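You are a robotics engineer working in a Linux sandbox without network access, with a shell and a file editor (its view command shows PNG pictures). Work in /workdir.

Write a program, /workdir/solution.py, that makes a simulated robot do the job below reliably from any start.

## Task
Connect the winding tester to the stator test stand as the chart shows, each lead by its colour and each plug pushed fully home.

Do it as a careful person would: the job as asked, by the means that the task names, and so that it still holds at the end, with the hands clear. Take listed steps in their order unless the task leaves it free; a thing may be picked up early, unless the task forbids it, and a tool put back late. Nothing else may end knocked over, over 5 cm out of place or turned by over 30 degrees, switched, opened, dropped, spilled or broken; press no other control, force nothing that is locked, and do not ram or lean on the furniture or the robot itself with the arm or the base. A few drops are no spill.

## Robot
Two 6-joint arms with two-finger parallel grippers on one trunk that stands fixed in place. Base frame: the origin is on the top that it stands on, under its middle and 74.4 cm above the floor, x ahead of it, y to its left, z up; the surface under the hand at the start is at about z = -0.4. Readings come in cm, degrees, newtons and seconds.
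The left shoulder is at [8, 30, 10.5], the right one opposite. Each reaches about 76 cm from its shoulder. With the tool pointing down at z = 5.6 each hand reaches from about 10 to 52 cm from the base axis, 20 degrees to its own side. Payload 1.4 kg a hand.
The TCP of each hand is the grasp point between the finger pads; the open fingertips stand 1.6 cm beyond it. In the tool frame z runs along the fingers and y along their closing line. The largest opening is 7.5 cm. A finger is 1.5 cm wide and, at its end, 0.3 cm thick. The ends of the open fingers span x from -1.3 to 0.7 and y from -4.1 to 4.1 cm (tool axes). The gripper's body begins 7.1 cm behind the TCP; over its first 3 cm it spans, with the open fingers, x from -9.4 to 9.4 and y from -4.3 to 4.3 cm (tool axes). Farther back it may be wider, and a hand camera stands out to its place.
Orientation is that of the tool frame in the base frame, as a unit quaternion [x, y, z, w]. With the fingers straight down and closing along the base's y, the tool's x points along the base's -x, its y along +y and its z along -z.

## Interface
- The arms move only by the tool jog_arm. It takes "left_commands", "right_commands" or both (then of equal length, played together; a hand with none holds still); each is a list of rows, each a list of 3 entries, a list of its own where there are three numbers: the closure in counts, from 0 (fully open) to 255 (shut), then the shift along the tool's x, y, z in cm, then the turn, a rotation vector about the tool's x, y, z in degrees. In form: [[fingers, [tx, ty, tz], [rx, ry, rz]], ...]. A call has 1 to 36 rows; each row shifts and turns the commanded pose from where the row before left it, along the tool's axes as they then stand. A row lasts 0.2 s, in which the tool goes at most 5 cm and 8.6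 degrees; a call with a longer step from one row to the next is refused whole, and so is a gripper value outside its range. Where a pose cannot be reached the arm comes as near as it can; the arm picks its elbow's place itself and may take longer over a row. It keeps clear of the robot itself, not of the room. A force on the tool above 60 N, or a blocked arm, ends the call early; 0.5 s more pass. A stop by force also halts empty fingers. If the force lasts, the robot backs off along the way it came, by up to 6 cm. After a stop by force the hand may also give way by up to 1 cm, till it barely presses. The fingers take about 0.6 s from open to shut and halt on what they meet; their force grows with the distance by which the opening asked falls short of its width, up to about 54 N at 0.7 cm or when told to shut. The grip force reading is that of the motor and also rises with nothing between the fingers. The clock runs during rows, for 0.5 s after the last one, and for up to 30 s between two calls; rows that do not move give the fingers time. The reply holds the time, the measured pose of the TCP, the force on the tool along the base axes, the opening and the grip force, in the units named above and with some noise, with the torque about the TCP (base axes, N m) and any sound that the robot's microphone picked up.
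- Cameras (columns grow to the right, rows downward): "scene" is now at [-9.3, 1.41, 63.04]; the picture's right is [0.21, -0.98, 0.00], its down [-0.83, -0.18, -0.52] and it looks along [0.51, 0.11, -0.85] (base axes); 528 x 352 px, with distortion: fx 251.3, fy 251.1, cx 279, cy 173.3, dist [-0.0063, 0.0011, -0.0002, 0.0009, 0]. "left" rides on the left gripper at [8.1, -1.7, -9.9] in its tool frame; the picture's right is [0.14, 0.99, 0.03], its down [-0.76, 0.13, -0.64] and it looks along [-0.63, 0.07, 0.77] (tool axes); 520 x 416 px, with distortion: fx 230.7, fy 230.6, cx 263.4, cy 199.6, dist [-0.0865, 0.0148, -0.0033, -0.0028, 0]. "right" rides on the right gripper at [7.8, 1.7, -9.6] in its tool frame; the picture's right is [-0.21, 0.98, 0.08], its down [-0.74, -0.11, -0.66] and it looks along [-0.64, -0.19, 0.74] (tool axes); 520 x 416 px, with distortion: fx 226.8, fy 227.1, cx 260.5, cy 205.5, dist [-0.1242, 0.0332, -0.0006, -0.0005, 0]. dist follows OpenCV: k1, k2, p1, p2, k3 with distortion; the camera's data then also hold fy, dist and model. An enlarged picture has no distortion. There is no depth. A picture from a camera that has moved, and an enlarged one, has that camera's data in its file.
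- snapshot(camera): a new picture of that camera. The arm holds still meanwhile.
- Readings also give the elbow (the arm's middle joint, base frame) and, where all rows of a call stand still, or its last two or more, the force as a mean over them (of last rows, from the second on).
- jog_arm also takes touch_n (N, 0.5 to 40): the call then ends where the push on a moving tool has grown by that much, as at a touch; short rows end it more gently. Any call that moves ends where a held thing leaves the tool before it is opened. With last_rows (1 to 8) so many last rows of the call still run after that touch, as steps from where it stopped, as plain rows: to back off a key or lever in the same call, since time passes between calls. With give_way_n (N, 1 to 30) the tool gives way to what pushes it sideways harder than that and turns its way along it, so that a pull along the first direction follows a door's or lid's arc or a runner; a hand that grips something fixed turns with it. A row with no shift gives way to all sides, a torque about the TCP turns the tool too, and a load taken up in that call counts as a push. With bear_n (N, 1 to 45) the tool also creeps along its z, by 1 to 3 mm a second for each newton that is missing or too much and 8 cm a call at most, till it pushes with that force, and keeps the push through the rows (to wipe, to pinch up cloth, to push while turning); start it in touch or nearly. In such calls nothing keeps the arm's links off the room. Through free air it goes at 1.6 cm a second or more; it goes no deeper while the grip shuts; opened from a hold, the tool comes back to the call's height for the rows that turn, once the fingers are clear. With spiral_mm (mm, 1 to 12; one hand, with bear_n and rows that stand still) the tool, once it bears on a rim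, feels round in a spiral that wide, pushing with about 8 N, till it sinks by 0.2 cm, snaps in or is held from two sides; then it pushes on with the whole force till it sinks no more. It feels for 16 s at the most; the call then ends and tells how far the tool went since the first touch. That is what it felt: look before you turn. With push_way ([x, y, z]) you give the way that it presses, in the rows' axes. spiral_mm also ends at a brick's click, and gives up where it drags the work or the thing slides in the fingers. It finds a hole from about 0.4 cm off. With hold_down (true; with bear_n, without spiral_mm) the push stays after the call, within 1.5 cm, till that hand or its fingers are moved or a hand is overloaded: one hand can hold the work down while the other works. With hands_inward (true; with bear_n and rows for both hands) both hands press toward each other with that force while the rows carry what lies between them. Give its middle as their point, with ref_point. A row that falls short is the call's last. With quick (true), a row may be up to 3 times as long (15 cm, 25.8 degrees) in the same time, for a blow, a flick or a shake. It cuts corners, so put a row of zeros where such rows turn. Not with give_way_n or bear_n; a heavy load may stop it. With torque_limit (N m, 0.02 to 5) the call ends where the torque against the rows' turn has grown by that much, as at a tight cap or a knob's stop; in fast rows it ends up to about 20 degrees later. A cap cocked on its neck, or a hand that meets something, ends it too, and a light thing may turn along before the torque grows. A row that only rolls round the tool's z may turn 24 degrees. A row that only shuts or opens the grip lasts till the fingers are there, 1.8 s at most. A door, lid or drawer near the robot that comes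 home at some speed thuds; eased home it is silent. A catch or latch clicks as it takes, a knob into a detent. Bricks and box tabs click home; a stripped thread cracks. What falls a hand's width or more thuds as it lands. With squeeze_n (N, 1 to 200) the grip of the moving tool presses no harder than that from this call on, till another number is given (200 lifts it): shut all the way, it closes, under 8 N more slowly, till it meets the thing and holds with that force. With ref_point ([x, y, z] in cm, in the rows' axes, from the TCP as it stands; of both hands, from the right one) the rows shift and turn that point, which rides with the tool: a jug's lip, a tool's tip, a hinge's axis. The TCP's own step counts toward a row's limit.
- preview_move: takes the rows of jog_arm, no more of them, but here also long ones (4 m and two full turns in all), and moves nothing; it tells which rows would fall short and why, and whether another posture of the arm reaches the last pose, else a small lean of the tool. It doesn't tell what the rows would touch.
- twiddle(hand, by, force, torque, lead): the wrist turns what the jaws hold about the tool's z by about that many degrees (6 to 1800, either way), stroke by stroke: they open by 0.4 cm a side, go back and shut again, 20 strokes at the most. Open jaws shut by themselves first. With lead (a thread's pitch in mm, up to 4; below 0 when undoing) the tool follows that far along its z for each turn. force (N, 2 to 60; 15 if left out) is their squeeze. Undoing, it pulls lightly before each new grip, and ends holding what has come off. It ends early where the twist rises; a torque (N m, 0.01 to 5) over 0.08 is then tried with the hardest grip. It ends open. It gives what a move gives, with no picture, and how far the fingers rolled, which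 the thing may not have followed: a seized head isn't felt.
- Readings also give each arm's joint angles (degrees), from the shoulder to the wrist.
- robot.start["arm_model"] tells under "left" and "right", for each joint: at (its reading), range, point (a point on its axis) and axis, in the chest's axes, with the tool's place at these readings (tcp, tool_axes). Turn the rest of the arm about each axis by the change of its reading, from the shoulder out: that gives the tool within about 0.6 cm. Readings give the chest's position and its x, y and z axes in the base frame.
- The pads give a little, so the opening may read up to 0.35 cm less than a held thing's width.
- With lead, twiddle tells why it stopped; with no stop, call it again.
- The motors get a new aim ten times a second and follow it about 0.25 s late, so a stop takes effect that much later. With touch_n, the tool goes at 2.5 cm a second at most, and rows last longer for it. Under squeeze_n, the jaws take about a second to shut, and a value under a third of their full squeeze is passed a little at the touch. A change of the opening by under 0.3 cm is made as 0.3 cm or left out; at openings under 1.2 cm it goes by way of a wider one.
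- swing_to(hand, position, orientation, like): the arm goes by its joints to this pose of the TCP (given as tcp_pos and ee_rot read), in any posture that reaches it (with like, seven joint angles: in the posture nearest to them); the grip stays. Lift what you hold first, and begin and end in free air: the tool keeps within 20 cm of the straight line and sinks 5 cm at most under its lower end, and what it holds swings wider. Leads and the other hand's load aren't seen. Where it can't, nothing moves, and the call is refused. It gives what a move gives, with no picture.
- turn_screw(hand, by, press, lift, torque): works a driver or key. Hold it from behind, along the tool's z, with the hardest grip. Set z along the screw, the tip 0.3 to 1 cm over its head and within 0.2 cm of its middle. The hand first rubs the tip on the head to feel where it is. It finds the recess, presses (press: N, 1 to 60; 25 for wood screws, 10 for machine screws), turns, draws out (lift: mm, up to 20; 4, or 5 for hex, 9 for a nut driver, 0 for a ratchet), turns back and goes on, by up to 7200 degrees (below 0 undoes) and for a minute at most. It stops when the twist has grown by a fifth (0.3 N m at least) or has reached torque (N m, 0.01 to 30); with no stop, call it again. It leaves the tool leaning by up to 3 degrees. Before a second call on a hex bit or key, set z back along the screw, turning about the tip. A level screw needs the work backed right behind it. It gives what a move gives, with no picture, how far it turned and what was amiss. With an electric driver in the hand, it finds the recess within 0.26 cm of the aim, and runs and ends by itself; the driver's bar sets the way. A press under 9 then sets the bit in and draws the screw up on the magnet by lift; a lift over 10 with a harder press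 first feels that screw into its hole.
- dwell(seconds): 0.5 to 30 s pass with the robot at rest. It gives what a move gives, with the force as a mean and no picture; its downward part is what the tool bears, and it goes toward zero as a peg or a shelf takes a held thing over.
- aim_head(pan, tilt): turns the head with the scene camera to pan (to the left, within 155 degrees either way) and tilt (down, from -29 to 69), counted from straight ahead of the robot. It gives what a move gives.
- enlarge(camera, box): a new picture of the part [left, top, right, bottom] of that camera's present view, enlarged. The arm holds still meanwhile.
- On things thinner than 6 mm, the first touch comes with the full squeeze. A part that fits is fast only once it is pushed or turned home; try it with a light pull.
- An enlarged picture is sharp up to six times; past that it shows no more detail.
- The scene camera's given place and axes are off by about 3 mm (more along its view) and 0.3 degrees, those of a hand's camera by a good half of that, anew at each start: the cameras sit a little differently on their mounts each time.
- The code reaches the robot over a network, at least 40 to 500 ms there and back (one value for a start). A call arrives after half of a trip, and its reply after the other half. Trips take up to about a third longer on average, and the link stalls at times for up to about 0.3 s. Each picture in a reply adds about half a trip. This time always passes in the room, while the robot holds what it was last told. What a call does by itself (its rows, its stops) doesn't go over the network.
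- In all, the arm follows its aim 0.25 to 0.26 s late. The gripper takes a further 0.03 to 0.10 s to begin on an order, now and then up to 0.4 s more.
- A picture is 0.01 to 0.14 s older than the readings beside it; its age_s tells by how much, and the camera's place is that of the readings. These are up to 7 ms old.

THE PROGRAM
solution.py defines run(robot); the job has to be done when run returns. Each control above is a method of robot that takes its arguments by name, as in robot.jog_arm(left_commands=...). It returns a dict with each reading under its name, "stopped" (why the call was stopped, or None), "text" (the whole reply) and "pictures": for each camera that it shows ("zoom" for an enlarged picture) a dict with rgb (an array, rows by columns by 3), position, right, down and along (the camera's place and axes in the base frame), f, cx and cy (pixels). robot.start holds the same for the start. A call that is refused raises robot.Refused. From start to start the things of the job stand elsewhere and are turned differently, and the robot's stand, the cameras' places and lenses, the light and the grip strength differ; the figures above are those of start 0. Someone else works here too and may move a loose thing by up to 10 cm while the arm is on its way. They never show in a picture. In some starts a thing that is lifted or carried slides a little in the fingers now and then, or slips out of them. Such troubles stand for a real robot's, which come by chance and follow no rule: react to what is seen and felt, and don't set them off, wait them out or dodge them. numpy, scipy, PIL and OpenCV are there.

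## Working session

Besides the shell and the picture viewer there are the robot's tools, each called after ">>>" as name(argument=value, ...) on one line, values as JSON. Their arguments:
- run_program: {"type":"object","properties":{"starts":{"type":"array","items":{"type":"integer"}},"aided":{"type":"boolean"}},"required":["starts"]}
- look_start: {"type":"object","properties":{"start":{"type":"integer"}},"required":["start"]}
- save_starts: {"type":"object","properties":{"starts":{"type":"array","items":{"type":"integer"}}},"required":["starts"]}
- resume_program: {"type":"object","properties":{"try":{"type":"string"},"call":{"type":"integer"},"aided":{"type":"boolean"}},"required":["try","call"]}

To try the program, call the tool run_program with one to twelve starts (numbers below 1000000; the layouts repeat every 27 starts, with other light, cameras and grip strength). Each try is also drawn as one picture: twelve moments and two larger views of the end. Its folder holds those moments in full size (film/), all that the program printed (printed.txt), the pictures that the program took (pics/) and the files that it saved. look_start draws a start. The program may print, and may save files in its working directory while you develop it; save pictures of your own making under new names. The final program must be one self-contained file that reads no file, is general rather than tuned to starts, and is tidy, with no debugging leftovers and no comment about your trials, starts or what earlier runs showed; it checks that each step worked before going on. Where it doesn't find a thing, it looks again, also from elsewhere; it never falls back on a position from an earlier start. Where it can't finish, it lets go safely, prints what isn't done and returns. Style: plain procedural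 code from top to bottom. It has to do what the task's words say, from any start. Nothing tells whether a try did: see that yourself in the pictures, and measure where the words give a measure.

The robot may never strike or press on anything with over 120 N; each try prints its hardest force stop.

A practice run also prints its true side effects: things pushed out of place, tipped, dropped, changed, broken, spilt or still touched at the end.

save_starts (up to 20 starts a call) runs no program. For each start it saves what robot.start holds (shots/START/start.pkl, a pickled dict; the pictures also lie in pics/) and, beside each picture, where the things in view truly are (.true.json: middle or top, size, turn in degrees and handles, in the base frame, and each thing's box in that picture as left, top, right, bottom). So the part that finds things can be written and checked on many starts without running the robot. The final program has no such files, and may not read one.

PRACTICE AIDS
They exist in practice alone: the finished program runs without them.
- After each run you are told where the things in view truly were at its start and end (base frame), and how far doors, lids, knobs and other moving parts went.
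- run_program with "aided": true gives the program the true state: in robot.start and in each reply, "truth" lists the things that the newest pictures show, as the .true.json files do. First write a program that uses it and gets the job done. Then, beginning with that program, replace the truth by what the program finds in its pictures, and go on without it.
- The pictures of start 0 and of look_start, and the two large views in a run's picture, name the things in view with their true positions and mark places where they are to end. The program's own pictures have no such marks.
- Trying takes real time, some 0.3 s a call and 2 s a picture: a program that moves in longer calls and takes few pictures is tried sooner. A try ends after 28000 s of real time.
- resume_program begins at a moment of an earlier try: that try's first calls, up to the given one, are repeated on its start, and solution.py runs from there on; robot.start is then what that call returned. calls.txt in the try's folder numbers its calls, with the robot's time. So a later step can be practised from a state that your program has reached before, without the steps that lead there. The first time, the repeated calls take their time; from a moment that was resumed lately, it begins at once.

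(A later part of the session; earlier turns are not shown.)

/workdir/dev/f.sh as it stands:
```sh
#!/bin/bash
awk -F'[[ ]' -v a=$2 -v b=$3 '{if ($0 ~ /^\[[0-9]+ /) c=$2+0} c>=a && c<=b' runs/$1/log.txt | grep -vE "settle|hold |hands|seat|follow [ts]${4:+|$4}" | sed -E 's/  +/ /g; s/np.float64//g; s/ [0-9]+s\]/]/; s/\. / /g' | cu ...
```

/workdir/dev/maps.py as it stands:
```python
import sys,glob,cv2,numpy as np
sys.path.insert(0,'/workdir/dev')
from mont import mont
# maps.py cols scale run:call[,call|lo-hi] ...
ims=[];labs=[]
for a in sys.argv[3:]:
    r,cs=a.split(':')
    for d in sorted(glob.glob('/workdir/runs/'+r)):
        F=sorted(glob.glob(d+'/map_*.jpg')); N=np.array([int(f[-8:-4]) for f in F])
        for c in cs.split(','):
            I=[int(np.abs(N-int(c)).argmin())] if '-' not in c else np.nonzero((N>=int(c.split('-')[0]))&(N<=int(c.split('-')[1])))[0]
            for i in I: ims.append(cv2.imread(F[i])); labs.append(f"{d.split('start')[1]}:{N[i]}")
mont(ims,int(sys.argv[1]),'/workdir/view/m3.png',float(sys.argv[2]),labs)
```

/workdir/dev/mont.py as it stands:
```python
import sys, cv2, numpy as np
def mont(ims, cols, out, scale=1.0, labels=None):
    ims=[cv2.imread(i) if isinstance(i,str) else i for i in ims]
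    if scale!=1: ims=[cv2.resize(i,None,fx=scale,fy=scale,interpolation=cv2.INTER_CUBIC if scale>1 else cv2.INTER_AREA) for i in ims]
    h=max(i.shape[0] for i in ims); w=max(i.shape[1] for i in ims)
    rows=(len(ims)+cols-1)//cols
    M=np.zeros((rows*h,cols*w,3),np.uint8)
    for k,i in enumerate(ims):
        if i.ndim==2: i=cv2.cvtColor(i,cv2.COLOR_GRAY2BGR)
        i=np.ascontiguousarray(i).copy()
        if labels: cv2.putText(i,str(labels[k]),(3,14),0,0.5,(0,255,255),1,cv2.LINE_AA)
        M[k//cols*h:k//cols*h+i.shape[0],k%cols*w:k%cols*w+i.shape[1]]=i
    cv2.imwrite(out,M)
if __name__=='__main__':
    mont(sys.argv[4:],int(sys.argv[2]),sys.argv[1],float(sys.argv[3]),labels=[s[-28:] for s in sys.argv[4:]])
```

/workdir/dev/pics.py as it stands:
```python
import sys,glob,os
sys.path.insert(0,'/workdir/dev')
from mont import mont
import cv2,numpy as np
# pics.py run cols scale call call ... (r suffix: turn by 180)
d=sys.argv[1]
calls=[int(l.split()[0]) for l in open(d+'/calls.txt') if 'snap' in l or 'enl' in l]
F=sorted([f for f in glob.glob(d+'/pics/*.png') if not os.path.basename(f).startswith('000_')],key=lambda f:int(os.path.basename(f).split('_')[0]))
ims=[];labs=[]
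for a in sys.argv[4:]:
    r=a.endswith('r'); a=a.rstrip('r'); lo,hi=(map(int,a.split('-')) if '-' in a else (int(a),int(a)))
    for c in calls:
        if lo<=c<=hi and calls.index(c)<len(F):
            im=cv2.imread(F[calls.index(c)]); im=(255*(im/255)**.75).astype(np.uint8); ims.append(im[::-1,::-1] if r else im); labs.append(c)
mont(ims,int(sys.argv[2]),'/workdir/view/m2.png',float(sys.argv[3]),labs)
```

```bash
cd /workdir && cat parts/70_plugging.py
```

```text
# ---------------------------------------------------------------- plugging in
# A tip is the place of the pin's end, counted from the socket's mouth in the panel's axes.
# A plug in a socket is "short" till it snaps "home".
# If it later looks loose it is "doubted", till a push has "proved" it.

def pin_end(cell):
    return np.array([(PLUG_HALF[0] + PIN_LENGTH) * cell["scale"], 0.0, 0.0])


def tool_for(cell, hand, mouth, tip):
    """The tool's pose that holds the plug square to the panel with its pin's end at tip."""
    return chain(nudge(mouth, [*(tip - pin_end(cell)), cell[hand]["roll"], 0, 0]), invert(cell[hand]["held"]))


def joints_for(cell, hand, mouth, tip):
    return solve(cell[hand]["fitted"], [tool_for(cell, hand, mouth, tip)])[0][0]


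def sight_socket(cell, hand, device, colour):
    """The pose of the socket's mouth and the held plug's tip, as the hand's camera sees them."""
    panel = sight_panel(cell, hand, device)
    if not panel:
        return None, None
    mouth = socket_pose(device, colour, panel)
    return mouth, place(chain(invert(mouth), chain(tool_pose(cell, hand), cell[hand]["held"])), pin_end(cell))


def socket_pose(device, colour, panel):
    return chain(panel, (socket_places(device)[device["sockets"][colour]], np.eye(3)))


def measure_held(cell, hand, colour):
    """Measures where the plug sits in the fingers. False if it doesn't sit as it was taken.

    A faint outline that isn't midway between the fingers, where clear ones were, has strayed onto a finger."""
    arm, tool = cell[hand], tool_pose(cell, hand)
    arm["held"][0][1] = midway(arm)
    guess = chain(tool, arm["held"])
    view = close_up(cell, hand, guess[0], 5)
    for sideways, search in ((0.3, 0.6), (0.01, 0.4)):
        pose, quality = fit_plug(cell, view, colour, guess, [0.4, sideways, 0.3, 0.3, 0.05, 0.05], search)
        note("held", colour, chain(invert(guess), pose)[0], quality, chain(invert(pose), tool)[0] - plugging_grip(cell)[0])  #DBG
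        clear, aside = quality > 0.62 and colour != "black", abs(place(invert(guess), pose[0])[1])
        if clear or aside < (0.1 if colour == "black" else 0.2) + 0.22 * (not arm["middles"]):
            break
    if quality < 0.15 or not holds_plug(cell, hand, SQUARELY):
        return False
    arm["held"] = chain(invert(tool), fit_pitch(cell, view, pose))
    if clear:
        arm["middles"].append(arm["held"][0][1])
    ahead, _, above, _, pitch, _ = gap(plugging_grip(cell), invert(arm["held"]))
    note("sits", True, ahead, above, pitch)  #DBG
    return -1.35 < ahead < 1.0 and -0.45 < above < 0.72 and abs(pitch) < 10


def inward_rates(arm, joints, mouth):
    """How many degrees each joint turns for a cm that the plug goes in."""
    return np.linalg.solve(forward(arm["fitted"], joints)[2][0], np.r_[mouth[1][:, 0], 0, 0, 0])


def inward_ways(cell, hand, mouth):
    """From -1 to 1, which way each joint turns as the pin enters."""
    return np.clip(inward_rates(cell[hand], joints_for(cell, hand, mouth, np.zeros(3)), mouth) / 0.03, -1, 1)


def run_up(cell, hand, mouth, tip):
    """Backs off and brings the pin's end to tip, each joint turning the way it will turn going in."""
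    arm, goal = cell[hand], joints_for(cell, hand, mouth, tip)
    ways = inward_ways(cell, hand, mouth)
    back = goal - ways * np.maximum(0.6 * np.abs(inward_rates(arm, goal, mouth)), 0.7)
    path = [read_joints(cell, hand) + leads(arm, -ways), back + leads(arm, -ways), back + leads(arm, ways)]
    return drive(cell, hand, path + list(np.linspace(back, goal, 4)[1:] + leads(arm, ways)), 1.5, rest=1)


def line_up(cell, hand, device, colour, mouth, wanted, trim):
    """Brings the pin's end to the wanted tip by eye, correcting the aim's trim. Tells the mouth's pose, or None."""
    for _ in range(4):
        if not run_up(cell, hand, mouth, wanted + trim):
            return None
        mouth, tip = sight_socket(cell, hand, device, colour)
        if not mouth:
            return None
        note("line", tip - wanted)  #DBG
        trim -= (0.9 if np.linalg.norm(tip - wanted) > 0.35 else 0.55) * (tip - wanted)
        if np.linalg.norm((tip - wanted) * [0.3, 1, 1]) < 0.15:
            break
    return mouth


def twisting(arm, pin, tool, force, down):
    """Aims that twist the tool to and fro about a pin while they push it on and down with these forces."""
    grip = chain(invert(pin), tool)
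    path, room = solve(arm["fitted"], [chain(nudge(pin, [0, 0, 0, roll, 0, 0]), grip) for roll in TWISTS])
    return [strained(arm, joints if spare >= 0 else path[0], invert(grip)[0], pin[1] @ [force, 0, -down])
            for joints, spare in zip(path, room)]


def shove(cell, hand, mouth, tip, force, down):
    """Pushes the plug on with this force and twists it, so that the pin doesn't bind.

    Bearing down on it as well keeps the device from sliding on the bench."""
    tip = tip + [0.15, 0, 0]
    pin = chain(mouth, (tip - [max(tip[0] / 2, 0.2), 0, 0], np.eye(3)))
    return drive(cell, hand, twisting(cell[hand], pin, tool_for(cell, hand, mouth, tip), force, down), 2.5, rest=1)


def pinches(hand, stand, arounds):
    """Holds on the rim of the stator's core, so many degrees from its top toward the hand's side."""
    for around, tilt, askew in itertools.product(arounds, range(50, 101, 5), (0, 5, 10)):
        axes = stand["pose"][1] @ hand_axes(SIDE[hand] * (askew - 90), tilt)
        rim = on_device(stand, STATOR_MIDDLE + turn([-SIDE[hand] * around, 0, 0]) @ UP * (STATOR_RADIUS - 1))
        yield {"tool": (rim - axes @ FINGER_CORNER, axes), "opening": FULL_OPENING,
               "pull": 26.0, "slant": 0.6, "merit": 2 - askew / 15 - abs(around - tilt + 90) / 150}


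def presses(hand, device, tops, aside):
    """Holds with the tips of the shut fingers on these points of a device, best in line with the socket."""
    for top, yaw, tilt, spin in itertools.product(tops, range(0, 121, 12), range(10, 81, 7), range(-60, 61, 20)):
        axes = hand_axes(-SIDE[hand] * yaw, tilt) @ turn([0, 0, spin])
        if (FINGER_RIDGES @ axes[2]).min() > 0.1:
            yield {"tool": (on_device(device, top) - axes @ FINGER_CORNER, axes), "opening": 0.0,
                   "pull": TIP_PULL, "slant": 10.0, "merit": -0.6 * axes[2, 2] - abs(top[1] - aside) / 30}


def ways_to_hold(hand, device, colour):
    aside = (2 - device["sockets"][colour]) * SOCKET_PITCH
    if device["kind"] == "stand":
        crown = STATOR_MIDDLE + STATOR_RADIUS * UP
        tops = [crown, crown + [1.5, 0, 0], (9, 10.3 * SIDE[hand], FOOT_HEIGHT)]
        return [*pinches(hand, device, range(-10, 61, 10)), *presses(hand, device, tops, aside)]
    asides = np.unique(np.clip(aside + SIDE[hand] * np.array([0, 4.5, 9]), -9, 9))
    return list(presses(hand, device, itertools.product((6.5, 10.5), asides, [PANEL_HEIGHT["tester"]]), aside))


def bearing_aim(arm, joints, device, hold, push_force):
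    """The aim that bears down on the device and pulls against a push on its panel, as far as the hold allows."""
    pull = min(push_force, hold["pull"])
    return strained(arm, joints, FINGER_CORNER, device["pose"][1] @ [-pull, 0, -min(hold["slant"] * pull, HOLDING)])


def body_room(cell, arm, joints):
    """How near the arm comes to anything that stands on the bench, leaving out its fingers."""
    centres, radii = arm_cloud(arm, joints, 0.0)
    behind_fingers = place(invert(pose_at(arm["fitted"], joints)), centres)[..., 2] < -5.3
    return (room_at(cell, centres) - radii)[behind_fingers].min()


def best_hold(cell, hand, device, holds, beside):
    """Merit and hold of the best one that keeps clear of the other arm, at ease and strained. Else 0 and None."""
    arm = cell[hand]
    joints, room = solve(arm["fitted"], [hold["tool"] for hold in holds])
    room = np.minimum(room, 3 + solve(arm["fitted"], [shifted(hold["tool"], 3.5 * UP) for hold in holds])[1])
    best = 0.0, None
    for index in sorted(np.flatnonzero(room > 4), key=lambda index: -holds[index]["merit"]):
        hold = holds[index]
        if hold["merit"] + 1 < best[0]:
            break
        resting = arm_cloud(arm, joints[index], hold["opening"])
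        bearing = arm_cloud(arm, bearing_aim(arm, joints[index], device, hold, 14), 0.0)
        apart = min(cloud_gap(resting, beside[0])[0], 1.0 + 0.6 * cloud_gap(bearing, beside[-1])[0])
        easy = min((room[index] - 3) / 6, (apart + 0.5) / 3, body_room(cell, arm, joints[index]) / 1.6, 1)
        if easy > 0.25 and easy + hold["merit"] > best[0]:
            best = easy + hold["merit"], hold
            hold["dbg"] = f"z{hold['tool'][0][2]:.0f}r{room[index]:.0f}a{apart:.1f}c{body_room(cell, arm, joints[index]):.1f}s{np.abs(bearing_aim(arm, joints[index], device, hold, 14) - joints[index]).max():.0f}", joints[index].round()  #DBG
    note("hold", hand, best[0], best[1] and (best[1]["dbg"], best[1]["pull"]))  #DBG
    return best


def choose_hold(cell, hand, device, colour, working):
    """Merit and hold for this hand on the device, while the other's tool works at the socket of this colour."""
    pusher, mouth = cell[OTHER[hand]], socket_pose(device, colour, device["pose"])
    beside = [arm_cloud(pusher, twisting(pusher, mouth, working, force, down)[:3], 2 * PLUG_HALF[1])
              for force, down in ((0, 0), (FIRM_PUSH, BEARING_DOWN))]
    return best_hold(cell, hand, device, ways_to_hold(hand, device, colour), beside)


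def stator_hold(cell, hand, arounds):
    """Merit and hold for moving the stand by its stator, clear of the other arm as it now stands."""
    stand = cell["devices"]["stand"]
    return best_hold(cell, hand, stand, list(pinches(hand, stand, arounds)), [present_cloud(cell, OTHER[hand])])


def take_hold(cell, hand, hold):
    """Brings the fingers to a hold on a device and shuts them, lower down if they miss. False if they don't have it."""
    cell[hand]["opening"] = hold["opening"]
    for lower in (0.0, 0.5, 1.0) if travel(cell, hand, shifted(hold["tool"], 3.5 * UP)) else ():
        if not glide(cell, hand, shifted(hold["tool"], -lower * UP), 0.7, within=hold["opening"] and 0.2):
            break
        note("pinch", tool_pose(cell, hand)[0] - hold["tool"][0])  #DBG
        if set_fingers(cell, hand, 0.0) > hold["opening"] - 4:
            return True
        set_fingers(cell, hand, hold["opening"])
    return False


def leave_hold(cell, hand, hold):
    relax(cell, hand, pace=1.0)
    set_fingers(cell, hand, hold["opening"])
    glide(cell, hand, shifted(tool_pose(cell, hand), 3.5 * UP))
    park(cell, hand)


def plugging_roll(cell, hand, device, colour, steadied):
    """Merit and roll about the pin for this hand at a socket, less for a way that has missed before.

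    If the device is to be steadied, the hand rolls aside to make room for the other."""
    arm, mouth = cell[hand], socket_pose(device, colour, device["pose"])
    options = []
    for roll in -SIDE[hand] * np.array(ROLLS if steadied else [0]):
        tools = [chain(nudge(mouth, [-back, 0, 0, roll, 0, 0]), plugging_grip(cell)) for back in (5.5, 2, -1)]
        joints, room = solve(arm["fitted"], tools)
        merit = min(room.min() / 12, 1) - (np.linalg.norm(mouth[0] - arm["model"]["points"][0]) + abs(roll)) / 100
        if room.min() > 0 and (not roll or body_room(cell, arm, joints[1]) > 1.0):
            holding = choose_hold(cell, OTHER[hand], device, colour, tools[1])[0]
            merit += holding / 5 + steadied * min(holding, 1.3)
        options.append((merit - device["misses"].count((colour, hand, roll)) * (0.12 + abs(roll) / 25), roll))
    note("hands", colour, device["kind"], hand, np.array(options).ravel())  #DBG
    return max(options)


def plugging_hand(cell, device, colour):
    """The hand for a socket. Only for a plug that is already in it does a hold for the other hand come first."""
    return max(HANDS, key=lambda hand: plugging_roll(cell, hand, device, colour, colour in device["plugged"]))


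def steady(cell, hand, device, colour):
    """Brings this hand to hold the device while the other plugs a lead in. Tells its hold, or None."""
    device["pose"] = level(sight_panel(cell, OTHER[hand], device) or device["pose"])
    working = tool_for(cell, OTHER[hand], socket_pose(device, colour, device["pose"]), np.array([1.4, 0, 0]))
    _, hold = choose_hold(cell, hand, device, colour, working)
    if hold and not (take_hold(cell, hand, hold) and bear(cell, hand, device, hold, RESTING_HOLD)):
        leave_hold(cell, hand, hold)
        note("!! hold missed")  #DBG
        return None
    note("!! " + (("P" if hold["opening"] else "p") + f"{cell[OTHER[hand]]['roll']:.0f}" if hold else "no hold")); snapshot(cell, "scene")  #DBG
    return hold


def bear(cell, hand, device, hold, push_force):
    arm = cell[hand]
    aim = bearing_aim(arm, solve(arm["fitted"], [hold["tool"]])[0][0], device, hold, push_force)
    if np.abs(aim - arm["aim"]).max() < 0.1: return True  #DBG
    ok = drive(cell, hand, [aim], 1.0, rest=1); note("bear", push_force, device["pose"][1].T @ (place(tool_pose(cell, hand), FINGER_CORNER) - place(hold["tool"], FINGER_CORNER)), cell["reply"][hand + "_contact_force"]); return ok  #DBG
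    return np.allclose(aim, arm["aim"]) or drive(cell, hand, [aim], 1.0, rest=1)


def push(cell, hand, device, colour, most, hold):
    """Twists the plug on with the least force that keeps it going. Stops if the device slides instead.

    Tells whether it snaps "home", is "stuck", has "slipped" in the fingers or is "beside" the hole.
    It is "lost" if the panel isn't seen or the pin doesn't get to it."""
    snaps, force, stalls, state = cell["snaps"], FIRST_PUSH, 0, "stuck"
    mouth, tip = sight_socket(cell, hand, device, colour)
    if not mouth:
        return "lost"
    first, deepest, entered, resting = tip, tip[0], tip[0] > ENTERED, mouth
    for _ in range(40):
        limit = most if entered else ENTERING_PUSH
        force = min(force, limit)
        down = entered * min(force, BEARING_DOWN) / (2 if hold else 1)
        if (stalls > 2 * entered or hold and not bear(cell, OTHER[hand], device, hold, force)
                or not shove(cell, hand, mouth, tip, force, down)):
            break
        was = mouth  #DBG
        mouth, tip = sight_socket(cell, hand, device, colour)
        if mouth: note("PUSH", colour, device["kind"], round(force), tip, gap(was, mouth)[[0, 1, 5]], turn_vector(mouth[1].T @ chain(tool_pose(cell, hand), cell[hand]["held"])[1]).round(1), "first", first)  #DBG
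        if cell["snaps"] > snaps: note("SNAP", colour, device["kind"], f"{force:.0f}x{_ + 1}")  #DBG
        if not mouth:
            break
        entered |= tip[0] > ENTERED
        if place(invert(resting), mouth[0])[0] - FLEX * force > (1.5 if hold else 0.25):
            note("!! slid", round(force), round(place(invert(resting), mouth[0])[0] - FLEX * force, 1))  #DBG
            device.update(slides=True, pose=level(chain(mouth, chain(invert(resting), device["pose"]))))
            break
        drifted = np.linalg.norm((tip - first)[1:]) > 0.35 + 0.55 * entered
        if cell["snaps"] > snaps or tip[0] > PIN_LENGTH + 0.8 or drifted:
            state = "slipped"
            break
        if entered and device["slides"] and not hold:
            break
        if tip[0] > deepest + 0.07:
            deepest, stalls = tip[0], 0
        else:
            stalls, force = stalls + (force >= limit), force + 2
    for less in np.arange(force - 2, RESTING_HOLD - 1, -2) if hold else ():
        relax(cell, hand, 2 / (less + 2))
        bear(cell, OTHER[hand], device, hold, less)
    relax(cell, hand)
    if cell["snaps"] == snaps: note("!!" if entered else "miss", state, round(force))  #DBG
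    if cell["snaps"] > snaps:
        return "home"
    return state if entered else "beside" if deepest > -0.35 else "lost"


def find_hole(cell, hand, device, colour, most, hold):
    """Feeds the pin into the socket and pushes it on, drawing back after each miss. Tells how the last push ends."""
    snaps, trim, slides = cell["snaps"], np.zeros(3), device["slides"]
    mouth, _ = sight_socket(cell, hand, device, colour)
    for aside, up in HOLE_SEARCH[:5] if slides and not hold else HOLE_SEARCH:
        wanted = np.array([-0.85, SIDE[hand] * aside, up + 0.1])
        mouth = mouth and line_up(cell, hand, device, colour, mouth, wanted, trim)
        if not mouth:
            break
        inside = joints_for(cell, hand, mouth, wanted + trim + [1.3, 0, 0])
        drive(cell, hand, [inside + leads(cell[hand], inward_ways(cell, hand, mouth))], 0.25, rest=1)
        note("FED", colour, device["kind"], hand, wanted)  #DBG
        state = "home" if cell["snaps"] > snaps else push(cell, hand, device, colour, most, hold)
        if state != "beside" or device["slides"] != slides:
            return state
    return "beside"


def work_in(cell, hand, device, colour, state, most):
    """Brings a plug home that is "beside" its socket or "stuck" in it, and tells how that ends, like push.

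    If the device slides or the plug is tight, the other hand holds the device."""
    steps = {"beside": find_hole, "stuck": push}
    if not device["slides"]:
        state = steps[state](cell, hand, device, colour, FIRM_PUSH, None)
    if state == "stuck" or state == "beside" and device["slides"]:
        hold = steady(cell, OTHER[hand], device, colour)
        state = steps[state](cell, hand, device, colour, most, hold)
        if hold:
            leave_hold(cell, OTHER[hand], hold)
    return state


def leave_socket(cell, hand, device):
    relax(cell, hand)
    set_fingers(cell, hand, PICK_OPENING)
    cell[hand]["held"] = None
    away = device["pose"][1] @ turn([cell[hand]["roll"], 0, 0]) @ OFF_PLUG
    glide(cell, hand, shifted(tool_pose(cell, hand), away))


def plug_in(cell, hand, device, colour):
    """Takes the held plug to its socket and pushes it in. False if it isn't home."""
    cell[hand]["roll"] = plugging_roll(cell, hand, device, colour, device["slides"])[1]
    before = tool_for(cell, hand, socket_pose(device, colour, device["pose"]), np.array([-2.0, 0, 2.5]))
    if not travel(cell, hand, before, 2.5) or not measure_held(cell, hand, colour):
        note("!! not held")  #DBG
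        return False
    mouth, _ = sight_socket(cell, hand, device, colour)
    near = mouth and glide(cell, hand, tool_for(cell, hand, mouth, np.array([-1.3, 0, 0])), 1.0)
    state = work_in(cell, hand, device, colour, "beside", HARD_PUSH) if near else "beside"
    if state in ("beside", "lost"):
        device["misses"].append((colour, hand, cell[hand]["roll"]))
        relax(cell, hand)
        glide(cell, hand, shifted(tool_pose(cell, hand), -1.5 * device["pose"][1][:, 0]))
        glide(cell, hand, before)
        return False
    device["plugged"][colour] = "home" if state == "home" else "short"
    note("PLUGGED", colour, device["kind"], state == "home")  #DBG
    leave_socket(cell, hand, device)
    return state == "home"


def press_again(cell, hand, device, colour):
    """Takes a new grip on a plug that seems to stand out of its socket and pushes it in. False if it isn't home."""
    arm, wanted, short = cell[hand], np.array([1.2, 0, 0]), device["plugged"][colour] == "short"
    arm.update(opening=PICK_OPENING, roll=plugging_roll(cell, hand, device, colour, True)[1])
    plug = wanted - pin_end(cell), turn([arm["roll"], 0, 0])
    grip = nudge(plugging_grip(cell), [0, -midway(arm), 0, 0, 0, 0])
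    above = chain(socket_pose(device, colour, device["pose"]), shifted(chain(plug, grip), OFF_PLUG))
    note("== AGAIN", colour, device["kind"], device["plugged"][colour], hand)  #DBG
    if not travel(cell, hand, above):
        return False
    arm["held"], trim, home = invert(grip), np.zeros(3), False
    mouth, _ = sight_socket(cell, hand, device, colour)
    for tip in (wanted + 2 * plug[1][:, 2], wanted):
        mouth = (mouth and glide(cell, hand, tool_for(cell, hand, mouth, tip + trim), 1.0)
                 and line_up(cell, hand, device, colour, mouth, tip, trim))
    square = mouth and feels_plug(cell, hand)
    if mouth and holds_plug(cell, hand):
        set_fingers(cell, hand, 0.0, FULL_SQUEEZE if square else FIRM_SQUEEZE)
        mouth = sight_socket(cell, hand, device, colour)[0] or mouth
        arm["held"] = chain(invert(tool_pose(cell, hand)), chain(mouth, plug))
        state = work_in(cell, hand, device, colour, "stuck", HARD_PUSH if short else FIRM_PUSH)
        home = state == "home" or state == "stuck" and not short
    elif mouth and cell["reply"][f"{hand}_width"] < 0.7:
        del device["plugged"][colour]
    if home:
        device["plugged"][colour] = "home" if short else "proved"
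    else:
        device["misses"].append((colour, hand, arm["roll"]))
    note("PLUGGED", colour, device["kind"], home)  #DBG
    leave_socket(cell, hand, device)
    return home
```

```bash
cd /workdir && bash dev/f.sh 048_start73 425 456 | cut -c1-230
```

```text
[425] drive r 5 q [ 9 2 122 57 91 104.] lead [ 0.45 0.42 1.06 -0.25 0.46 -0.68] tcp [32.08, -21.82, 3.68] F [0.4, -1.2, 2.3] w 3.56
[426] drive r 5 q [ 9 2 122 57 91 104.] lead [ 0.02 -0.13 1.18 1.09 -0.05 0.01] tcp [31.89, -21.82, 3.66] F [1.4, -0.3, 1.4] w 3.56
[427] drive r 5 q [ 9 3 123 57 91 104.] lead [ 0.11 -0.12 1.12 0.22 -0.08 -0.01] tcp [31.78, -21.86, 3.52] F [1.7, -0.4, 1.2] w 3.56
[428] sight blue 0.80 0 0 off [-0.13 -0.03 0.01] [-0.74 0.03 -0.88] 0.78
[429] drive r 7 q [ 9 5 126 51 91 105.] lead [ 0.43 0.14 1.35 -0.16 0.37 0.39] tcp [32.07, -21.66, 1.19] F [0.1, -0.5, 2.7] w 2.55
[430] drive r 5 q [ 9 5 126 51 91 104.] lead [ 0.15 -1.3 1.21 1.55 0.17 0 ] tcp [31.86, -21.66, 1.12] F [5.2, 0.6, -0.2] w 2.55
[431] drive r 5 q [ 9 5 126 51 91 104.] lead [ 0.06 -1.19 0.16 1.72 0.66 0 ] tcp [31.94, -21.72, 1.14] F [3.0, 0.5, -1.9] w 2.55
[432] sight blue 0.50 0 0 off [-0.14 0.79 -0.05] [-1.45 -0.17 7.38] 0.74
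[432] sight blue 0.50 30 0 off [-0.14 0.79 -0.05] [-1.47 -0.16 7.37] 0.74
[432] sight blue 0.50 -30 0 off [-0.14 0.79 -0.05] [-1.46 -0.18 7.37] 0.74
[432] sight blue 0.50 0 3.75 off [-0.14 0.79 -0.05] [-1.47 -0.17 7.37] 0.74
[432] sight blue 0.50 0 -3.75 off [-0.14 0.79 -0.05] [-1.38 -0.13 7.39] 0.74
[432] sight blue 0.50 0 3.75 off [-0.22 0.79 -0.07] [-2.6 1.81 7.06] 0.74
[433] drive r 4 q [ 9 5 126 51 91 104.] lead [ 0.13 -1.19 0.19 1.54 0.68 0 ] tcp [31.89, -21.76, 1.15] F [1.4, 0.5, -1.1] w 1.52
[433] gentle 0.17 6.10
[433] !! wide 0.17
[434] drive r 4 q [ 9 5 126 51 91 105.] lead [ 0.1 -1.14 0.18 1.57 0.69 -0 ] tcp [31.9, -21.74, 1.17] F [2.9, 1.6, -0.4] w 2.60
[435] drive r 7 q [ 9 7 123 53 91 97.] lead [-0.16 0.18 -0.52 0.85 0.12 -0.55] tcp [32.28, -21.69, 1.43] F [-4.9, -1.0, 0.2] w 2.62
[436] drive r 5 q [ 9 7 123 53 91 97.] lead [-0.09 -1.28 0.11 0.18 -0.01 -0.1 ] tcp [32.26, -21.6, 1.42] F [0.7, 0.5, -2.2] w 2.62
[437] drive r 5 q [ 9 7 123 53 91 97.] lead [ 0.2 -1.28 0.19 0.08 -0.11 0 ] tcp [32.28, -21.67, 1.42] F [-0.1, 0.0, -2.0] w 2.62
[438] sight blue 0.50 0 0 off [-0.11 0.06 -0.01] [-0.89 -0.13 2.01] 0.83
[438] rel [-0.76 -0.22 0.57] -0.10 [-0.1, 0.0, -2.0]
[439] drive r 4 q [ 9 7 123 52 91 97.] lead [ 0.16 -1.16 0.2 0.27 0.36 0 ] tcp [32.36, -21.5, 1.51] F [2.0, 0.6, -1.7] w 1.36
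[439] !! slip -5.10
[440] drive r 3 q [ 14 8 122 53 91 101.] lead [ 0.6 0.2 -0.5 0.36 -0.15 1.24] tcp [32.06, -19.23, 1.5] F [-4.3, -2.2, -0.5] w 1.36
[441] drive r 2 q [ 19 9 120 54 91 106.] lead [ 0.57 0.39 -0.68 0.43 -0.23 1.01] tcp [31.99, -16.8, 1.63] F [-3.7, -2.9, -0.2] w 1.39
[442] drive r 3 q [ 19 7 116 61 91 106.] lead [ 0.16 -1.14 -0.67 0.23 -0.27 -0.06] tcp [31.74, -17.02, 4.16] F [-1.2, -1.2, -2.2] w 1.39
[443] drive r 2 q [ 19 6 112 66 91 106.] lead [ 0.29 -1.14 -0.77 1.09 -0.25 0.21] tcp [32.12, -16.96, 6.86] F [-0.5, 0.3, -2.3] w 1.36
[444] drive r 4 q [ 19 6 111 67 91 106.] lead [ 0.27 -1.13 -0.75 0.4 -0.23 0.41] tcp [31.84, -17.04, 6.88] F [-1.3, 0.4, 0.6] w 1.28
[444] spot [ 30 -30 0.24] -75.00 1.52 1.00
[444] travel right 1.88 4 11.95 [ 29.75 -29.08 7.36]
[445] drive r 2 q [ 19 6 108 70 92 106.] lead [-0.05 -1.4 -0.88 2.55 -0.94 0.01] tcp [32.48, -17.03, 8.39] F [0.1, -0.6, -4.7] w 1.28
[446] drive r 2 q [ 14 5 105 72 93 101.] lead [-0.32 -2.52 -0.44 3.93 -1.91 -2.66] tcp [33.3, -19.45, 9.91] F [5.6, 2.1, -6.1] w 1.28
[447] drive r 2 q [ 6 3 109 68 88 86.] lead [-1.78 -3.49 -0.08 6.53 2.46 -3.51] tcp [33.4, -22.34, 9.74] F [10.0, 8.5, -7.7] w 1.28
[447] !! SNAG [-2 -3 -0 7 2 -4.]
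[448] drive r 5 q [ 18 4 106 71 92 105.] lead [ 0.77 -0.06 0.96 0.96 -1.65 0.6 ] tcp [32.92, -17.53, 9.79] F [2.5, -1.3, 1.0] w 1.28
[449] drive r 3 q [ 18 1 110 70 93 107.] lead [ 1.11 -2.08 1.46 1.35 -0.8 0.33] tcp [32.01, -17.83, 9.39] F [5.9, 0.3, -0.2] w 1.28
[450] drive r 4 q [ 18 2 112 66 93 107.] lead [ 0.27 0.35 1.7 -0.27 0.15 0.11] tcp [32.62, -17.66, 7.97] F [0.1, 0.5, 3.1] w 1.28
[451] drive r 4 q [ 18 4 118 58 93 107.] lead [ 0.12 0.32 1.4 -0.68 0.18 -0 ] tcp [32.24, -17.7, 4.51] F [-0.7, -0.1, 2.4] w 1.28
[452] drive r 4 q [ 18 6 123 50 93 107.] lead [ 0.01 0.8 1.47 -0.18 0.09 -0.19] tcp [32.49, -17.59, 1.47] F [0.8, -0.7, 4.6] w 1.28
[453] SAYS stopped in row 1 (right hand): the force on the tool passed its limit at 60 N (the readings are from after the stop); the commanded pose is now the measured on
[453] STOPPED right stopped in row 1 (right hand): the force on the tool passed its limit at 60 N (the readings are from after the stop); the commanded pose is now the me
[454] drive r 7 q [ 18 2 115 63 93 107.] lead [ 0.37 -1.19 -0.36 0.24 0.08 0.33] tcp [32.12, -17.69, 6.83] F [0.1, -0.4, -2.9] w 2.57
[454] SETBACK blue
[455] drive l 7 q [-30 -23 97 72 90 5.] lead [ 0.29 0.79 -1.34 0.97 0.5 0.6 ] tcp [26.68, 41.25, 25.24] F [-3.1, 0.6, -4.9] w 7.50
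[456] drive l 7 q [-37 -30 103 66 83 -2.] lead [ 0.02 -0.31 0.76 -1.04 -0.42 -0.39] tcp [25.48, 42.41, 25.67] F [1.4, -0.2, 3.6] w 7.50
[456] gauge left [ 0.16 0.24 -0.29 -0.03 0.04 0.1 ] [0.13 0.55 1.05 1 0.46 0.5 ]
[456] travel right 1.89 0 15.15 [ 26 -42 25.]
```

```bash
cd /workdir && ls runs/048_start73/pics | awk -F_ '$1>=420 && $1<=470' | grep png | tr '\n' ' '; sed -n 448,458p runs/048_start73/calls.txt | cut -c1-400; tail -5 runs/048_start73/printed.txt | cut -c1-300; grep -n "60 N" runs/048_start73/printed.txt | cut -c1-700
```

```text
421_zoom.png 435_zoom.png 436_right.png 438_right.png 440_right.png 442_right.png 444_right.png 447_right.png 449_right.png 455_zoom.png 456_zoom.png 457_zoom.png 458_zoom.png 459_zoom.png 460_zoom.png 461_zoom.png 462_zoom.png 463_zoom.png 464_zoom.png 469_zoom.png 448 618.6 s jog_arm
449 620.0 s jog_arm
450 621.5 s jog_arm
451 622.9 s jog_arm
452 624.3 s jog_arm
453 625.1 s jog_arm
454 627.1 s jog_arm
455 629.1 s jog_arm
456 631.1 s jog_arm
457 634.4 s jog_arm
458 636.4 s jog_arm
```

```bash
cd /workdir && python3 dev/sum.py 048 | sed -E 's/<([0-9]+):laid>/L/g; s/<[0-9]+:rolled[^>]*>/R/g' | cut -c1-900
```

```text
## 73 [10/10 t:0.1,-0.0,-0 s:-0.2,-0.6,2] | 64 gre>t rrdi s5x4 | 118 gre>s rrfw SETB | 160 gre>s rrfw SETB | 202 gre>s rrfw SETB | 240 TUG green right 35. -10. 1. 29 4 <245:tugged 1.41> | 258 gre>s rrfw SETB | 296 gre>s rrfw L | 331 gre>s rrfw L | 369 gre>s rrdi s5x2 | 422 blu>s rrfw <433:wide 0.17> <439:slip -5.10> <447:SNAG [-2 -3 -0 7 2 -4.]> <453:  limit at 60 N (the readings are fr> SETB | 471 blu>s rrfw <483:slip 5.00> s5x5 f9 | 613 blu>t llfw TF0.44@624 SETB | 638 blu>t llfw TF0.00@650 SETB | 663 TUG blue left 41. 2. 1. 11 4 <668:tugged 0.00> <680:no way blue 1> | 681 TUG blue left 39. -1. 1. 15 4 <686:tugged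 0.00> SETB <698:no way blue 1> | 699 TUG blue right 37. -6. 1. 18 4 <709:tugged 0.33> SETB | 722 blu>t lldi s5x4 | 783 red>t lldi s5x2 | 833 red>s rrfw TF0.00@845 SETB | 859 red>s rrfw s5x3 | 945 bla>t llfw s7x6 | 1021 bla>s rrfw s5x2 | 1092 yel>s rrfw s5x3 | 1159 yel>t llfw 
## 76 [10/10 t:2.6,5.1,-9 s:0.4,-0.2,-0] | 64 red>s llfw <122:slipped 7>  FALSE last@7(0.87) SETB(l2f1) | 134 AGAIN red stand short left <169:slid 9 0.30> <170:stuck 9> <177:P-0> s9x5 | 217 red>t llfw s7x6 | 292 blu>s rrfw SETB | 332 blu>s rrdi <358:no hold> <373:stuck 5>  FALSE last@5(1.05) SETB(l4f1) | 385 AGAIN blue stand short right <410:P0> s5x4 | 441 blu>t llfw <500:slid 5 1.10> <501:stuck 5> <506:p-0> s5x2 | 536 gre>t llfw <548: the held thing left the tool; the c> SETB | 567 gre>t llfw <579:slip 3.00> <614:p-0> s5x3 | 650 gre>s llfw <697:P-0> s5x5 | 741 bla>t llfw <789:p-0> s5x2 | 825 bla>s rrfw <873:P0> s5x2 | 911 yel>t lldi <942:p-0> s5x2 | 978 yel>s lrfw <992:NO SPOT> L SETB | 1008 yel>s rrfl L | 1047 yel>s rrfw <1091:P15> s5x3 END 1137 1750s
## 77 [10/10 s:0.0,0.0,-0 t:0.0,0.0,0] | 64 gre>t llfl L | 105 gre>t llfw s7x5 | 182 gre>s llfw SETB | 223 gre>s lldi s5x6 f3 | 311 blu>t llfw s5x5 | 383 blu>s rrfw s5x5 | 462 yel>s rrdi s5x5 | 521 yel>t llfl L | 558 yel>t lldi s5x5 | 615 red>s lldi s11x10 | 681 red>t llfw s5x4 | 756 bla>t llfw s5x4 | 827 bla>s rrfw s5x5 END 904 1303s
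## 80 [10/10 t:0.0,0.0,0 s:0.1,-0.0,0] | 64 gre>s llfw s5x2 | 131 gre>t rrfw s5x2 | 200 blu>t lldi s5x2 | 253 blu>s rrfw s5x2 | 319 bla>t lldi <325:sloped 0.80> s5x2 | 371 bla>s rrfw s5x3 | 448 red>t llfw s5x2 | 521 red>s llfw <533:slip -3.90> <596:stuck 17> <603:P-0> s15x7 | 658 yel>s rrfw <659:meet the robot's body; short by 1.2 > SETB | 674 yel>s rrfw s5x2 | 741 yel>t llfw s5x1 END 814 1361s
## 81 [10/10 t:0.0,0.0,-0 s:0.0,0.0,-0] | 64 gre>t llfw s5x4 | 140 gre>s lldi s5x3 | 199 blu>t lldi s5x3 | 258 blu>s rrfw s5x3 | 344 red>s lldi s7x7 | 405 red>t llfw s5x2 | 479 bla>t lldi s5x4 | 536 bla>s lrfw <550:NO SPOT> L SETB | 566 bla>s rrfl L | 603 bla>s rrdi s5x3 | 653 yel>t llfw s5x4 | 731 yel>s rrfl L | 769 yel>s rrfw s5x2 END 848 1545s
## 82 [10/10 s:-0.0,-0.0,-0 t:1.8,0.9,-20] | 55 FREE green left <71:braced True> <82: the held thing left the tool; the c> | 104 FREE green right <119:braced True> | 151 FREE green left <166:braced True> | 243 gre>t rrdi <277:NO PANEL {'cal> L SETB(l1f0) | 307 gre>t lldi R R L SETB(l3f1) | 378 gre>t rrdi R R s5x5 | 437 gre>s llfw <448:slip 2.80> <456:SNAG [ 1 -1 1 -5 -4 1.]> SETB | 474 TUG green right 37. -14. 1. 7 4 <485:tugged 0.35> | 498 gre>s llfw <517:SNAG [ 4 -3 1 -3 -7 4.]> SETB | 536 gre>s llfw <548:slip -3.50> <556:SNAG [ 3 -3 -0 -3 -6 1.]> SETB | 574 gre>s llfw <576:sloped 2.00> <586:slip 4.40> <594:SNAG [ 2 -3 1 -6 -5 -0.]> SETB | 611 TUG green right 34. -11. 1. 8 4 <622:tugged 0.34> | 637 red>t lldi L SETB(l4f1) | 709 red>t lldi <746:slid 5 0.70> L SETB(l4f1) | 778 red>t llfw <822:p-15> s5x3 | 856 red>s rrfw s5x2 | 927 blu>s rrfw s5x2 | 999 blu>t llfw <1011:slip -3.70> <1052:
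## 83 [10/10 t:0.0,0.0,0 s:0.0,0.0,0] | 64 gre>t lldi s7x5 | 120 gre>s llfw s5x6 | 200 blu>s rrfw s5x6 | 280 blu>t llfw s5x4 | 355 red>t lldi s5x4 | 411 red>s llfw <423:slip 3.80> <436:SNAG [-1 -3 1 6 3 1.]> SETB | 459 red>s llfw <469:slip -5.50> SETB | 503 red>s lldi s5x5 | 560 bla>t lldi s5x4 | 619 bla>s rrfl L | 658 bla>s rrfw <668:slip 3.40> s5x5 | 731 yel>s lldi TF0.00@742 <744:the arm can't take that pose from th> SETB | 759 yel>t llfl L | 800 yel>t llfw s7x8 | 881 yel>s lldi s9x6 END 953 1452s
## 84 [10/10 t:0.0,0.0,-0 s:2.6,0.9,-5] | 55 FREE blue right | 119 FREE blue left | 225 gre>t rrdi s5x3 | 284 gre>s llfw <340:slid 5 0.80> <341:stuck 5> <348:P-0> s7x3 | 383 red>t llfw L SETB(l4f1) | 470 red>t lldi s7x5 | 524 red>s rrfw <536:slip 4.40> <569:no hold> <582:stuck 5>  FALSE last@5(1.18) SETB(l3f1) | 594 AGAIN red stand short left <615:P-15> s5x3 | 647 blu>s rrdi <670:not held> L SETB | 697 blu>s rrdi <720:not held> L SETB | 747 blu>s rrdi <778:P15> s5x4 | 818 blu>t llfw s9x6 | 897 yel>s rrfw <941:p30> s5x3 | 977 yel>t rlfw <991:NO SPOT> L SETB | 1007 yel>t llfl L | 1045 yel>t lldi s9x6 | 1104 bla>t rrdi s5x4 | 1158 bla>s rrfw <1195:not held> L <1204:SNAG [-0 1 4 -6 -0 -0.]> SETB | 1221 bla>s rrdi <1227:sloped 0.80> <1250:p0> <1272:slid 7 2.20> <1277:stuck 7>  FALSE last@7(1.48) SETB(l4f1) | 1293 AGAIN black stand short right <1313:joint 4 at its end (1 is at the shou> <1318:
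## 85 [10/10 s:0.0,0.0,0 t:-0.2,0.2,-0] | 55 FREE green left <72:braced True> | 152 gre>t rrdi R R s7x9 f9 | 281 gre>s rlfw L | 322 gre>s llfw s11x11 | 406 blu>t llfw s5x5 <478:no way blue 1> | 479 TUG blue right 40. -12. 1. 14 4 <487:SNAG [ 3 -1 -0 2 -5 2.]> <489:tugged 0.36> SETB <501:no way blue 1> | 502 TUG blue right 38. -10. 1. 17 4 <513:tugged 0.36> SETB | 526 blu>s rrfw <537:wide 0.27> TF0.00@543 SETB | 556 TUG blue right 35. -11. 1. 10 4 <565:tugged 0.36> | 578 blu>s rrfw <590:slip 3.40> s5x5 | 657 red>s rrdi s5x5 | 716 red>t llfw s5x5 | 788 yel>s rrdi s5x4 | 844 yel>t llfl <855:slip -3.10> L | 885 yel>t llfw s9x13 | 971 bla>s rrdi s5x3 | 1024 bla>t rrdi s5x5 END 1092 2003s
```

```bash
cd /workdir && python3 dev/maps.py 2 0.7 048_start73:421,470,662,721 && python3 dev/pics.py runs/048_start73 3 0.7 428 432 438
```

```text
(no output)
```

View /workdir/view/m3.png

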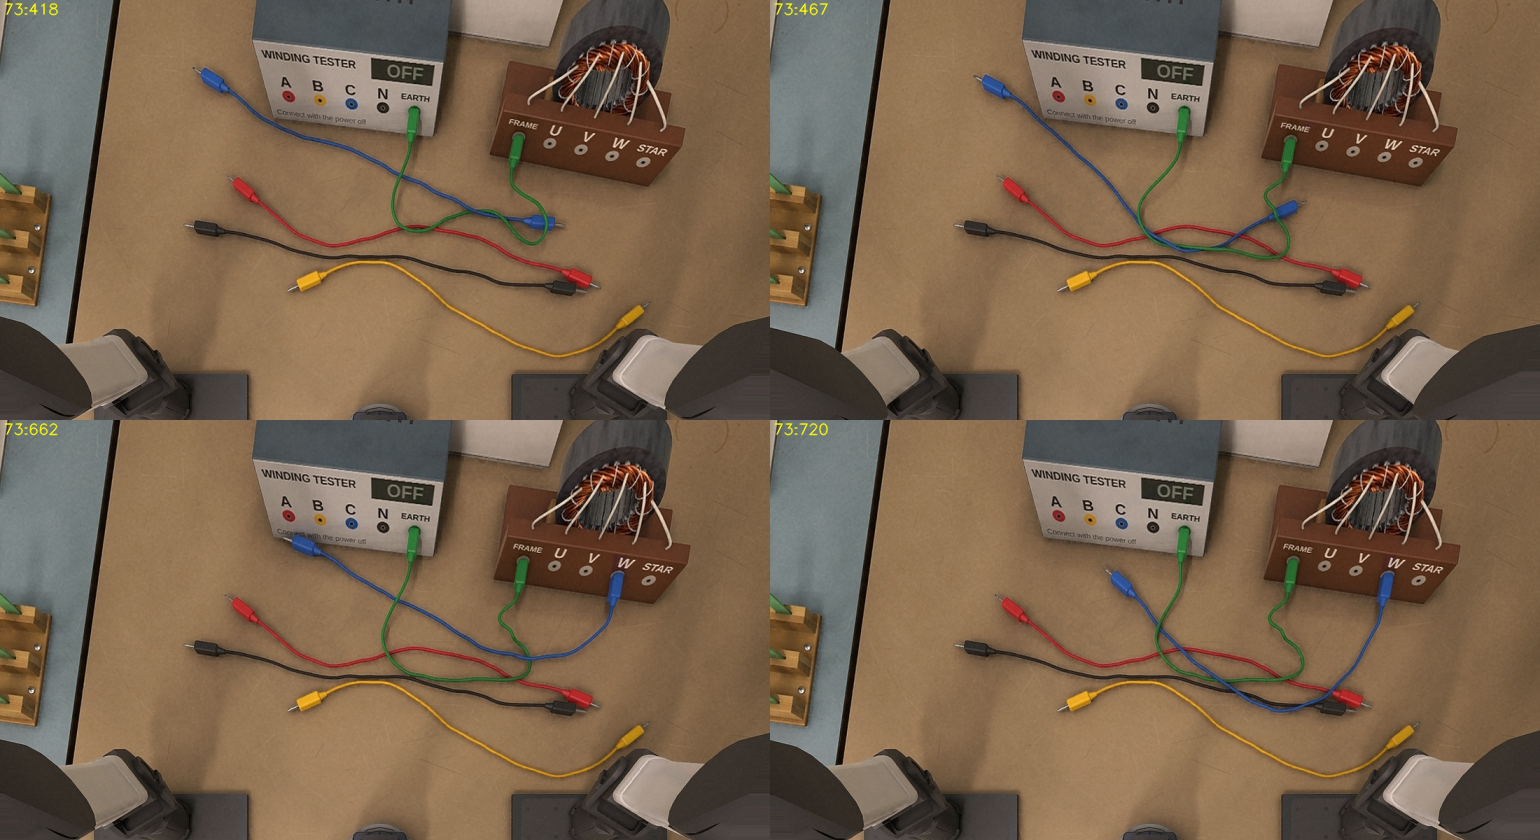

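```bash
cd /workdir && bash dev/f.sh 048_start76 520 566 | cut -c1-200; python3 dev/maps.py 2 0.7 048_start76:440,535,566,649
```

```text
[520] drive r 16 q [-30 -23 97 73 90 -1.] lead [-0.25 0.22 0.71 0.26 0.82 -0.52] tcp [25.7, -41.44, 24.81] F [0.1, 0.0, 2.0] w 0.00
[520] PLUGGED blue tester True
[521] drive l 2 q [ 29 19 110 13 97 16.] lead [ 0.17 -0.17 0.52 -0.01 0.01 -0 ] tcp [45.73, 8.82, 3.36] F [0.5, 0.0, 2.2] w 1.21
[522] drive l 4 q [ 29 19 110 13 97 16.] lead [ 0.24 -0.18 0.52 -0.01 0.12 -0.01] tcp [45.74, 8.84, 3.35] F [0.7, -1.0, 1.8] w 2.62
[523] drive l 8 q [ 30 10 110 21 97 17.] lead [ 0.69 -1.67 -0.62 1.09 0.47 0.59] tcp [43.45, 9.67, 7.69] F [0.1, 0.4, -3.1] w 2.62
[523] travel left 1.35 0 13.91 [26 42 25.]
[524] drive l 13 q [-32 -24 97 74 89 5.] lead [-1.03 0.03 -0.81 1.12 -1.22 -1.46] tcp [25.32, 41.24, 25.13] F [0.9, -2.6, -0.7] w 2.62
[532] #### ROUND 8 {'tester': {'red': 'home', 'blue': 'home'}, 'stand': {'red': 'home', 'blue': 'home'}}
[533] candidate green [36.24 14.11 0.09] 78.54 1.22 0.78
[534] candidate green [ 23.3 -31.67 0.09] -132.47 1.18 0.82
[534] ready? [-1.36 -7.75] 0.00
[534] grip 1.47 left [[0 0 0 0.3]]
[535] ready? [-7.75 -7.75] 2.62
[535] grip 0.50 left [[ 0 42 24 0.3]]
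[536] == PLUG green tester left left fwd
[536] travel left 1.57 0 13.58 [36.17 13.77 7.02]
[537] drive l 14 q [ 20 15 102 67 89 105.] lead [-0.02 0.45 0.47 -0.1 0.33 0.42] tcp [35.46, 14.37, 6.39] F [-0.7, 1.4, 2.1] w 3.61
[538] sight green 2.00 0 0 off [-0.22 -0.14 0.02] [ 0.9 -0.7 -0.66] 0.85
[539] drive l 5 q [ 20 17 105 61 89 104.] lead [-0.11 0.43 0.91 -0.52 -0.07 -0.78] tcp [35.9, 14.33, 3.5] F [-0.1, -0.8, 1.7] w 3.61
[540] drive l 5 q [ 20 16 105 60 89 104.] lead [ 0.03 -1.39 -0.69 0.08 0.07 0 ] tcp [36.22, 14.15, 4.29] F [-0.3, -0.1, -3.3] w 3.61
[541] drive l 5 q [ 20 18 105 61 89 104.] lead [ 0.16 0.47 0.5 -0.12 0.02 0 ] tcp [36.07, 14.24, 3.56] F [-1.2, -0.5, 1.9] w 3.61
[542] sight green 0.80 0 0 off [ 0.07 -0.06 0 ] [ 1.55 -0.77 0.42] 0.85
[543] drive l 6 q [ 20 18 109 55 89 104.] lead [-0.07 0.6 0.8 -0.46 0.16 -0.11] tcp [35.99, 14.32, 1.54] F [0.7, -0.5, 1.7] w 2.62
[544] drive l 5 q [ 20 18 108 55 89 104.] lead [ 0.08 -0.37 -0.61 0.04 0.11 0.01] tcp [36.37, 14.14, 1.84] F [-3.5, -0.3, -1.1] w 2.62
[545] sight green 0.50 0 0 off [-0.02 -0.07 0.01] [ 2.1 -0.12 0.16] 0.79
[546] drive l 4 q [ 20 18 108 55 89 104.] lead [ 0.06 -0.37 -0.49 0.05 0.02 0.01] tcp [36.44, 14.13, 1.88] F [-2.4, 0.0, 1.1] w 1.26
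[546] gentle -0.03 7.30
[546] rel [-0.22 -0.35 0.53] -0.23 [-2.4, 0.0, 1.1]
[547] drive l 4 q [ 20 18 108 55 89 104.] lead [ 0.06 -0.37 -0.49 0.05 0.02 0.01] tcp [36.44, 14.13, 1.88] F [-1.7, 0.2, 0.0] w 1.24
[548] SAYS stopped in row 3 (left hand): the held thing left the tool; the commanded pose is now the measured one
[548] STOPPED left stopped in row 3 (left hand): the held thing left the tool; the commanded pose is now the measured one
[549] drive l 4 q [ 20 16 104 61 89 104.] lead [-0.07 -0.07 0.02 -0.1 -0.01 -0 ] tcp [36.45, 14.13, 4.55] F [-0.2, -0.7, -0.3] w 2.60
[550] drive l 7 q [ 20 14 95 73 89 104.] lead [ 0.09 -1.19 -0.63 0.4 0.01 0.03] tcp [36.23, 14.19, 10.05] F [-0.1, -0.4, -2.6] w 2.60
[550] SETBACK green
[550] travel left 4.41 0 13.91 [26 42 25.]
[551] drive l 12 q [-33 -24 98 74 88 4.] lead [-0.14 -0.23 0.39 0.92 -0.42 -0.66] tcp [25.18, 41.36, 24.61] F [2.2, -1.0, 2.4] w 2.60
[552] drive l 7 q [-29 -21 95 78 91 7.] lead [ 0.14 0.33 -0.92 0.84 0.23 0.25] tcp [25.28, 40.6, 24.22] F [-2.2, 0.9, -4.8] w 2.60
[553] drive l 7 q [-36 -28 101 72 84 -0.] lead [-0.87 -0.66 0.95 -0.99 -0.96 -0.85] tcp [24.37, 41.46, 24.36] F [2.4, -0.8, 3.0] w 2.60
[553] gauge left [-0.37 -0.16 0.01 -0.07 -0.37 -0.3 ] [0.51 0.49 0.94 0.92 0.6 0.55]
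[554] drive r 7 q [-26 -20 94 77 94 2.] lead [ 0.15 0.38 -0.82 0.6 0.26 0.31] tcp [26.17, -40.88, 24.69] F [-3.0, -0.5, -5.7] w 0.00
[555] drive r 7 q [-34 -27 100 71 87 -5.] lead [-0.4 -0.56 0.99 -1.25 -0.8 -0.3 ] tcp [25.06, -41.98, 24.86] F [1.9, 0.4, 3.1] w 0.00
[555] gauge right [-0.12 -0.09 0.09 -0.32 -0.27 0.01] [0.27 0.47 0.9 0.93 0.53 0.3 ]
[563] #### ROUND 9 {'tester': {'red': 'home', 'blue': 'home'}, 'stand': {'red': 'home', 'blue': 'home'}}
[564] candidate green [36.65 14.01 0.09] 79.08 1.25 0.75
[565] candidate green [ 23.3 -31.67 0.09] -132.36 1.18 0.81
[565] ready? [-1.37 -7.75] 0.00
[565] grip 1.13 left [[ 0 -28 0 0.3]]
[566] ready? [-7.75 -7.75] 2.62
[566] grip 0.50 left [[ 0 42 24 0.3]]
```

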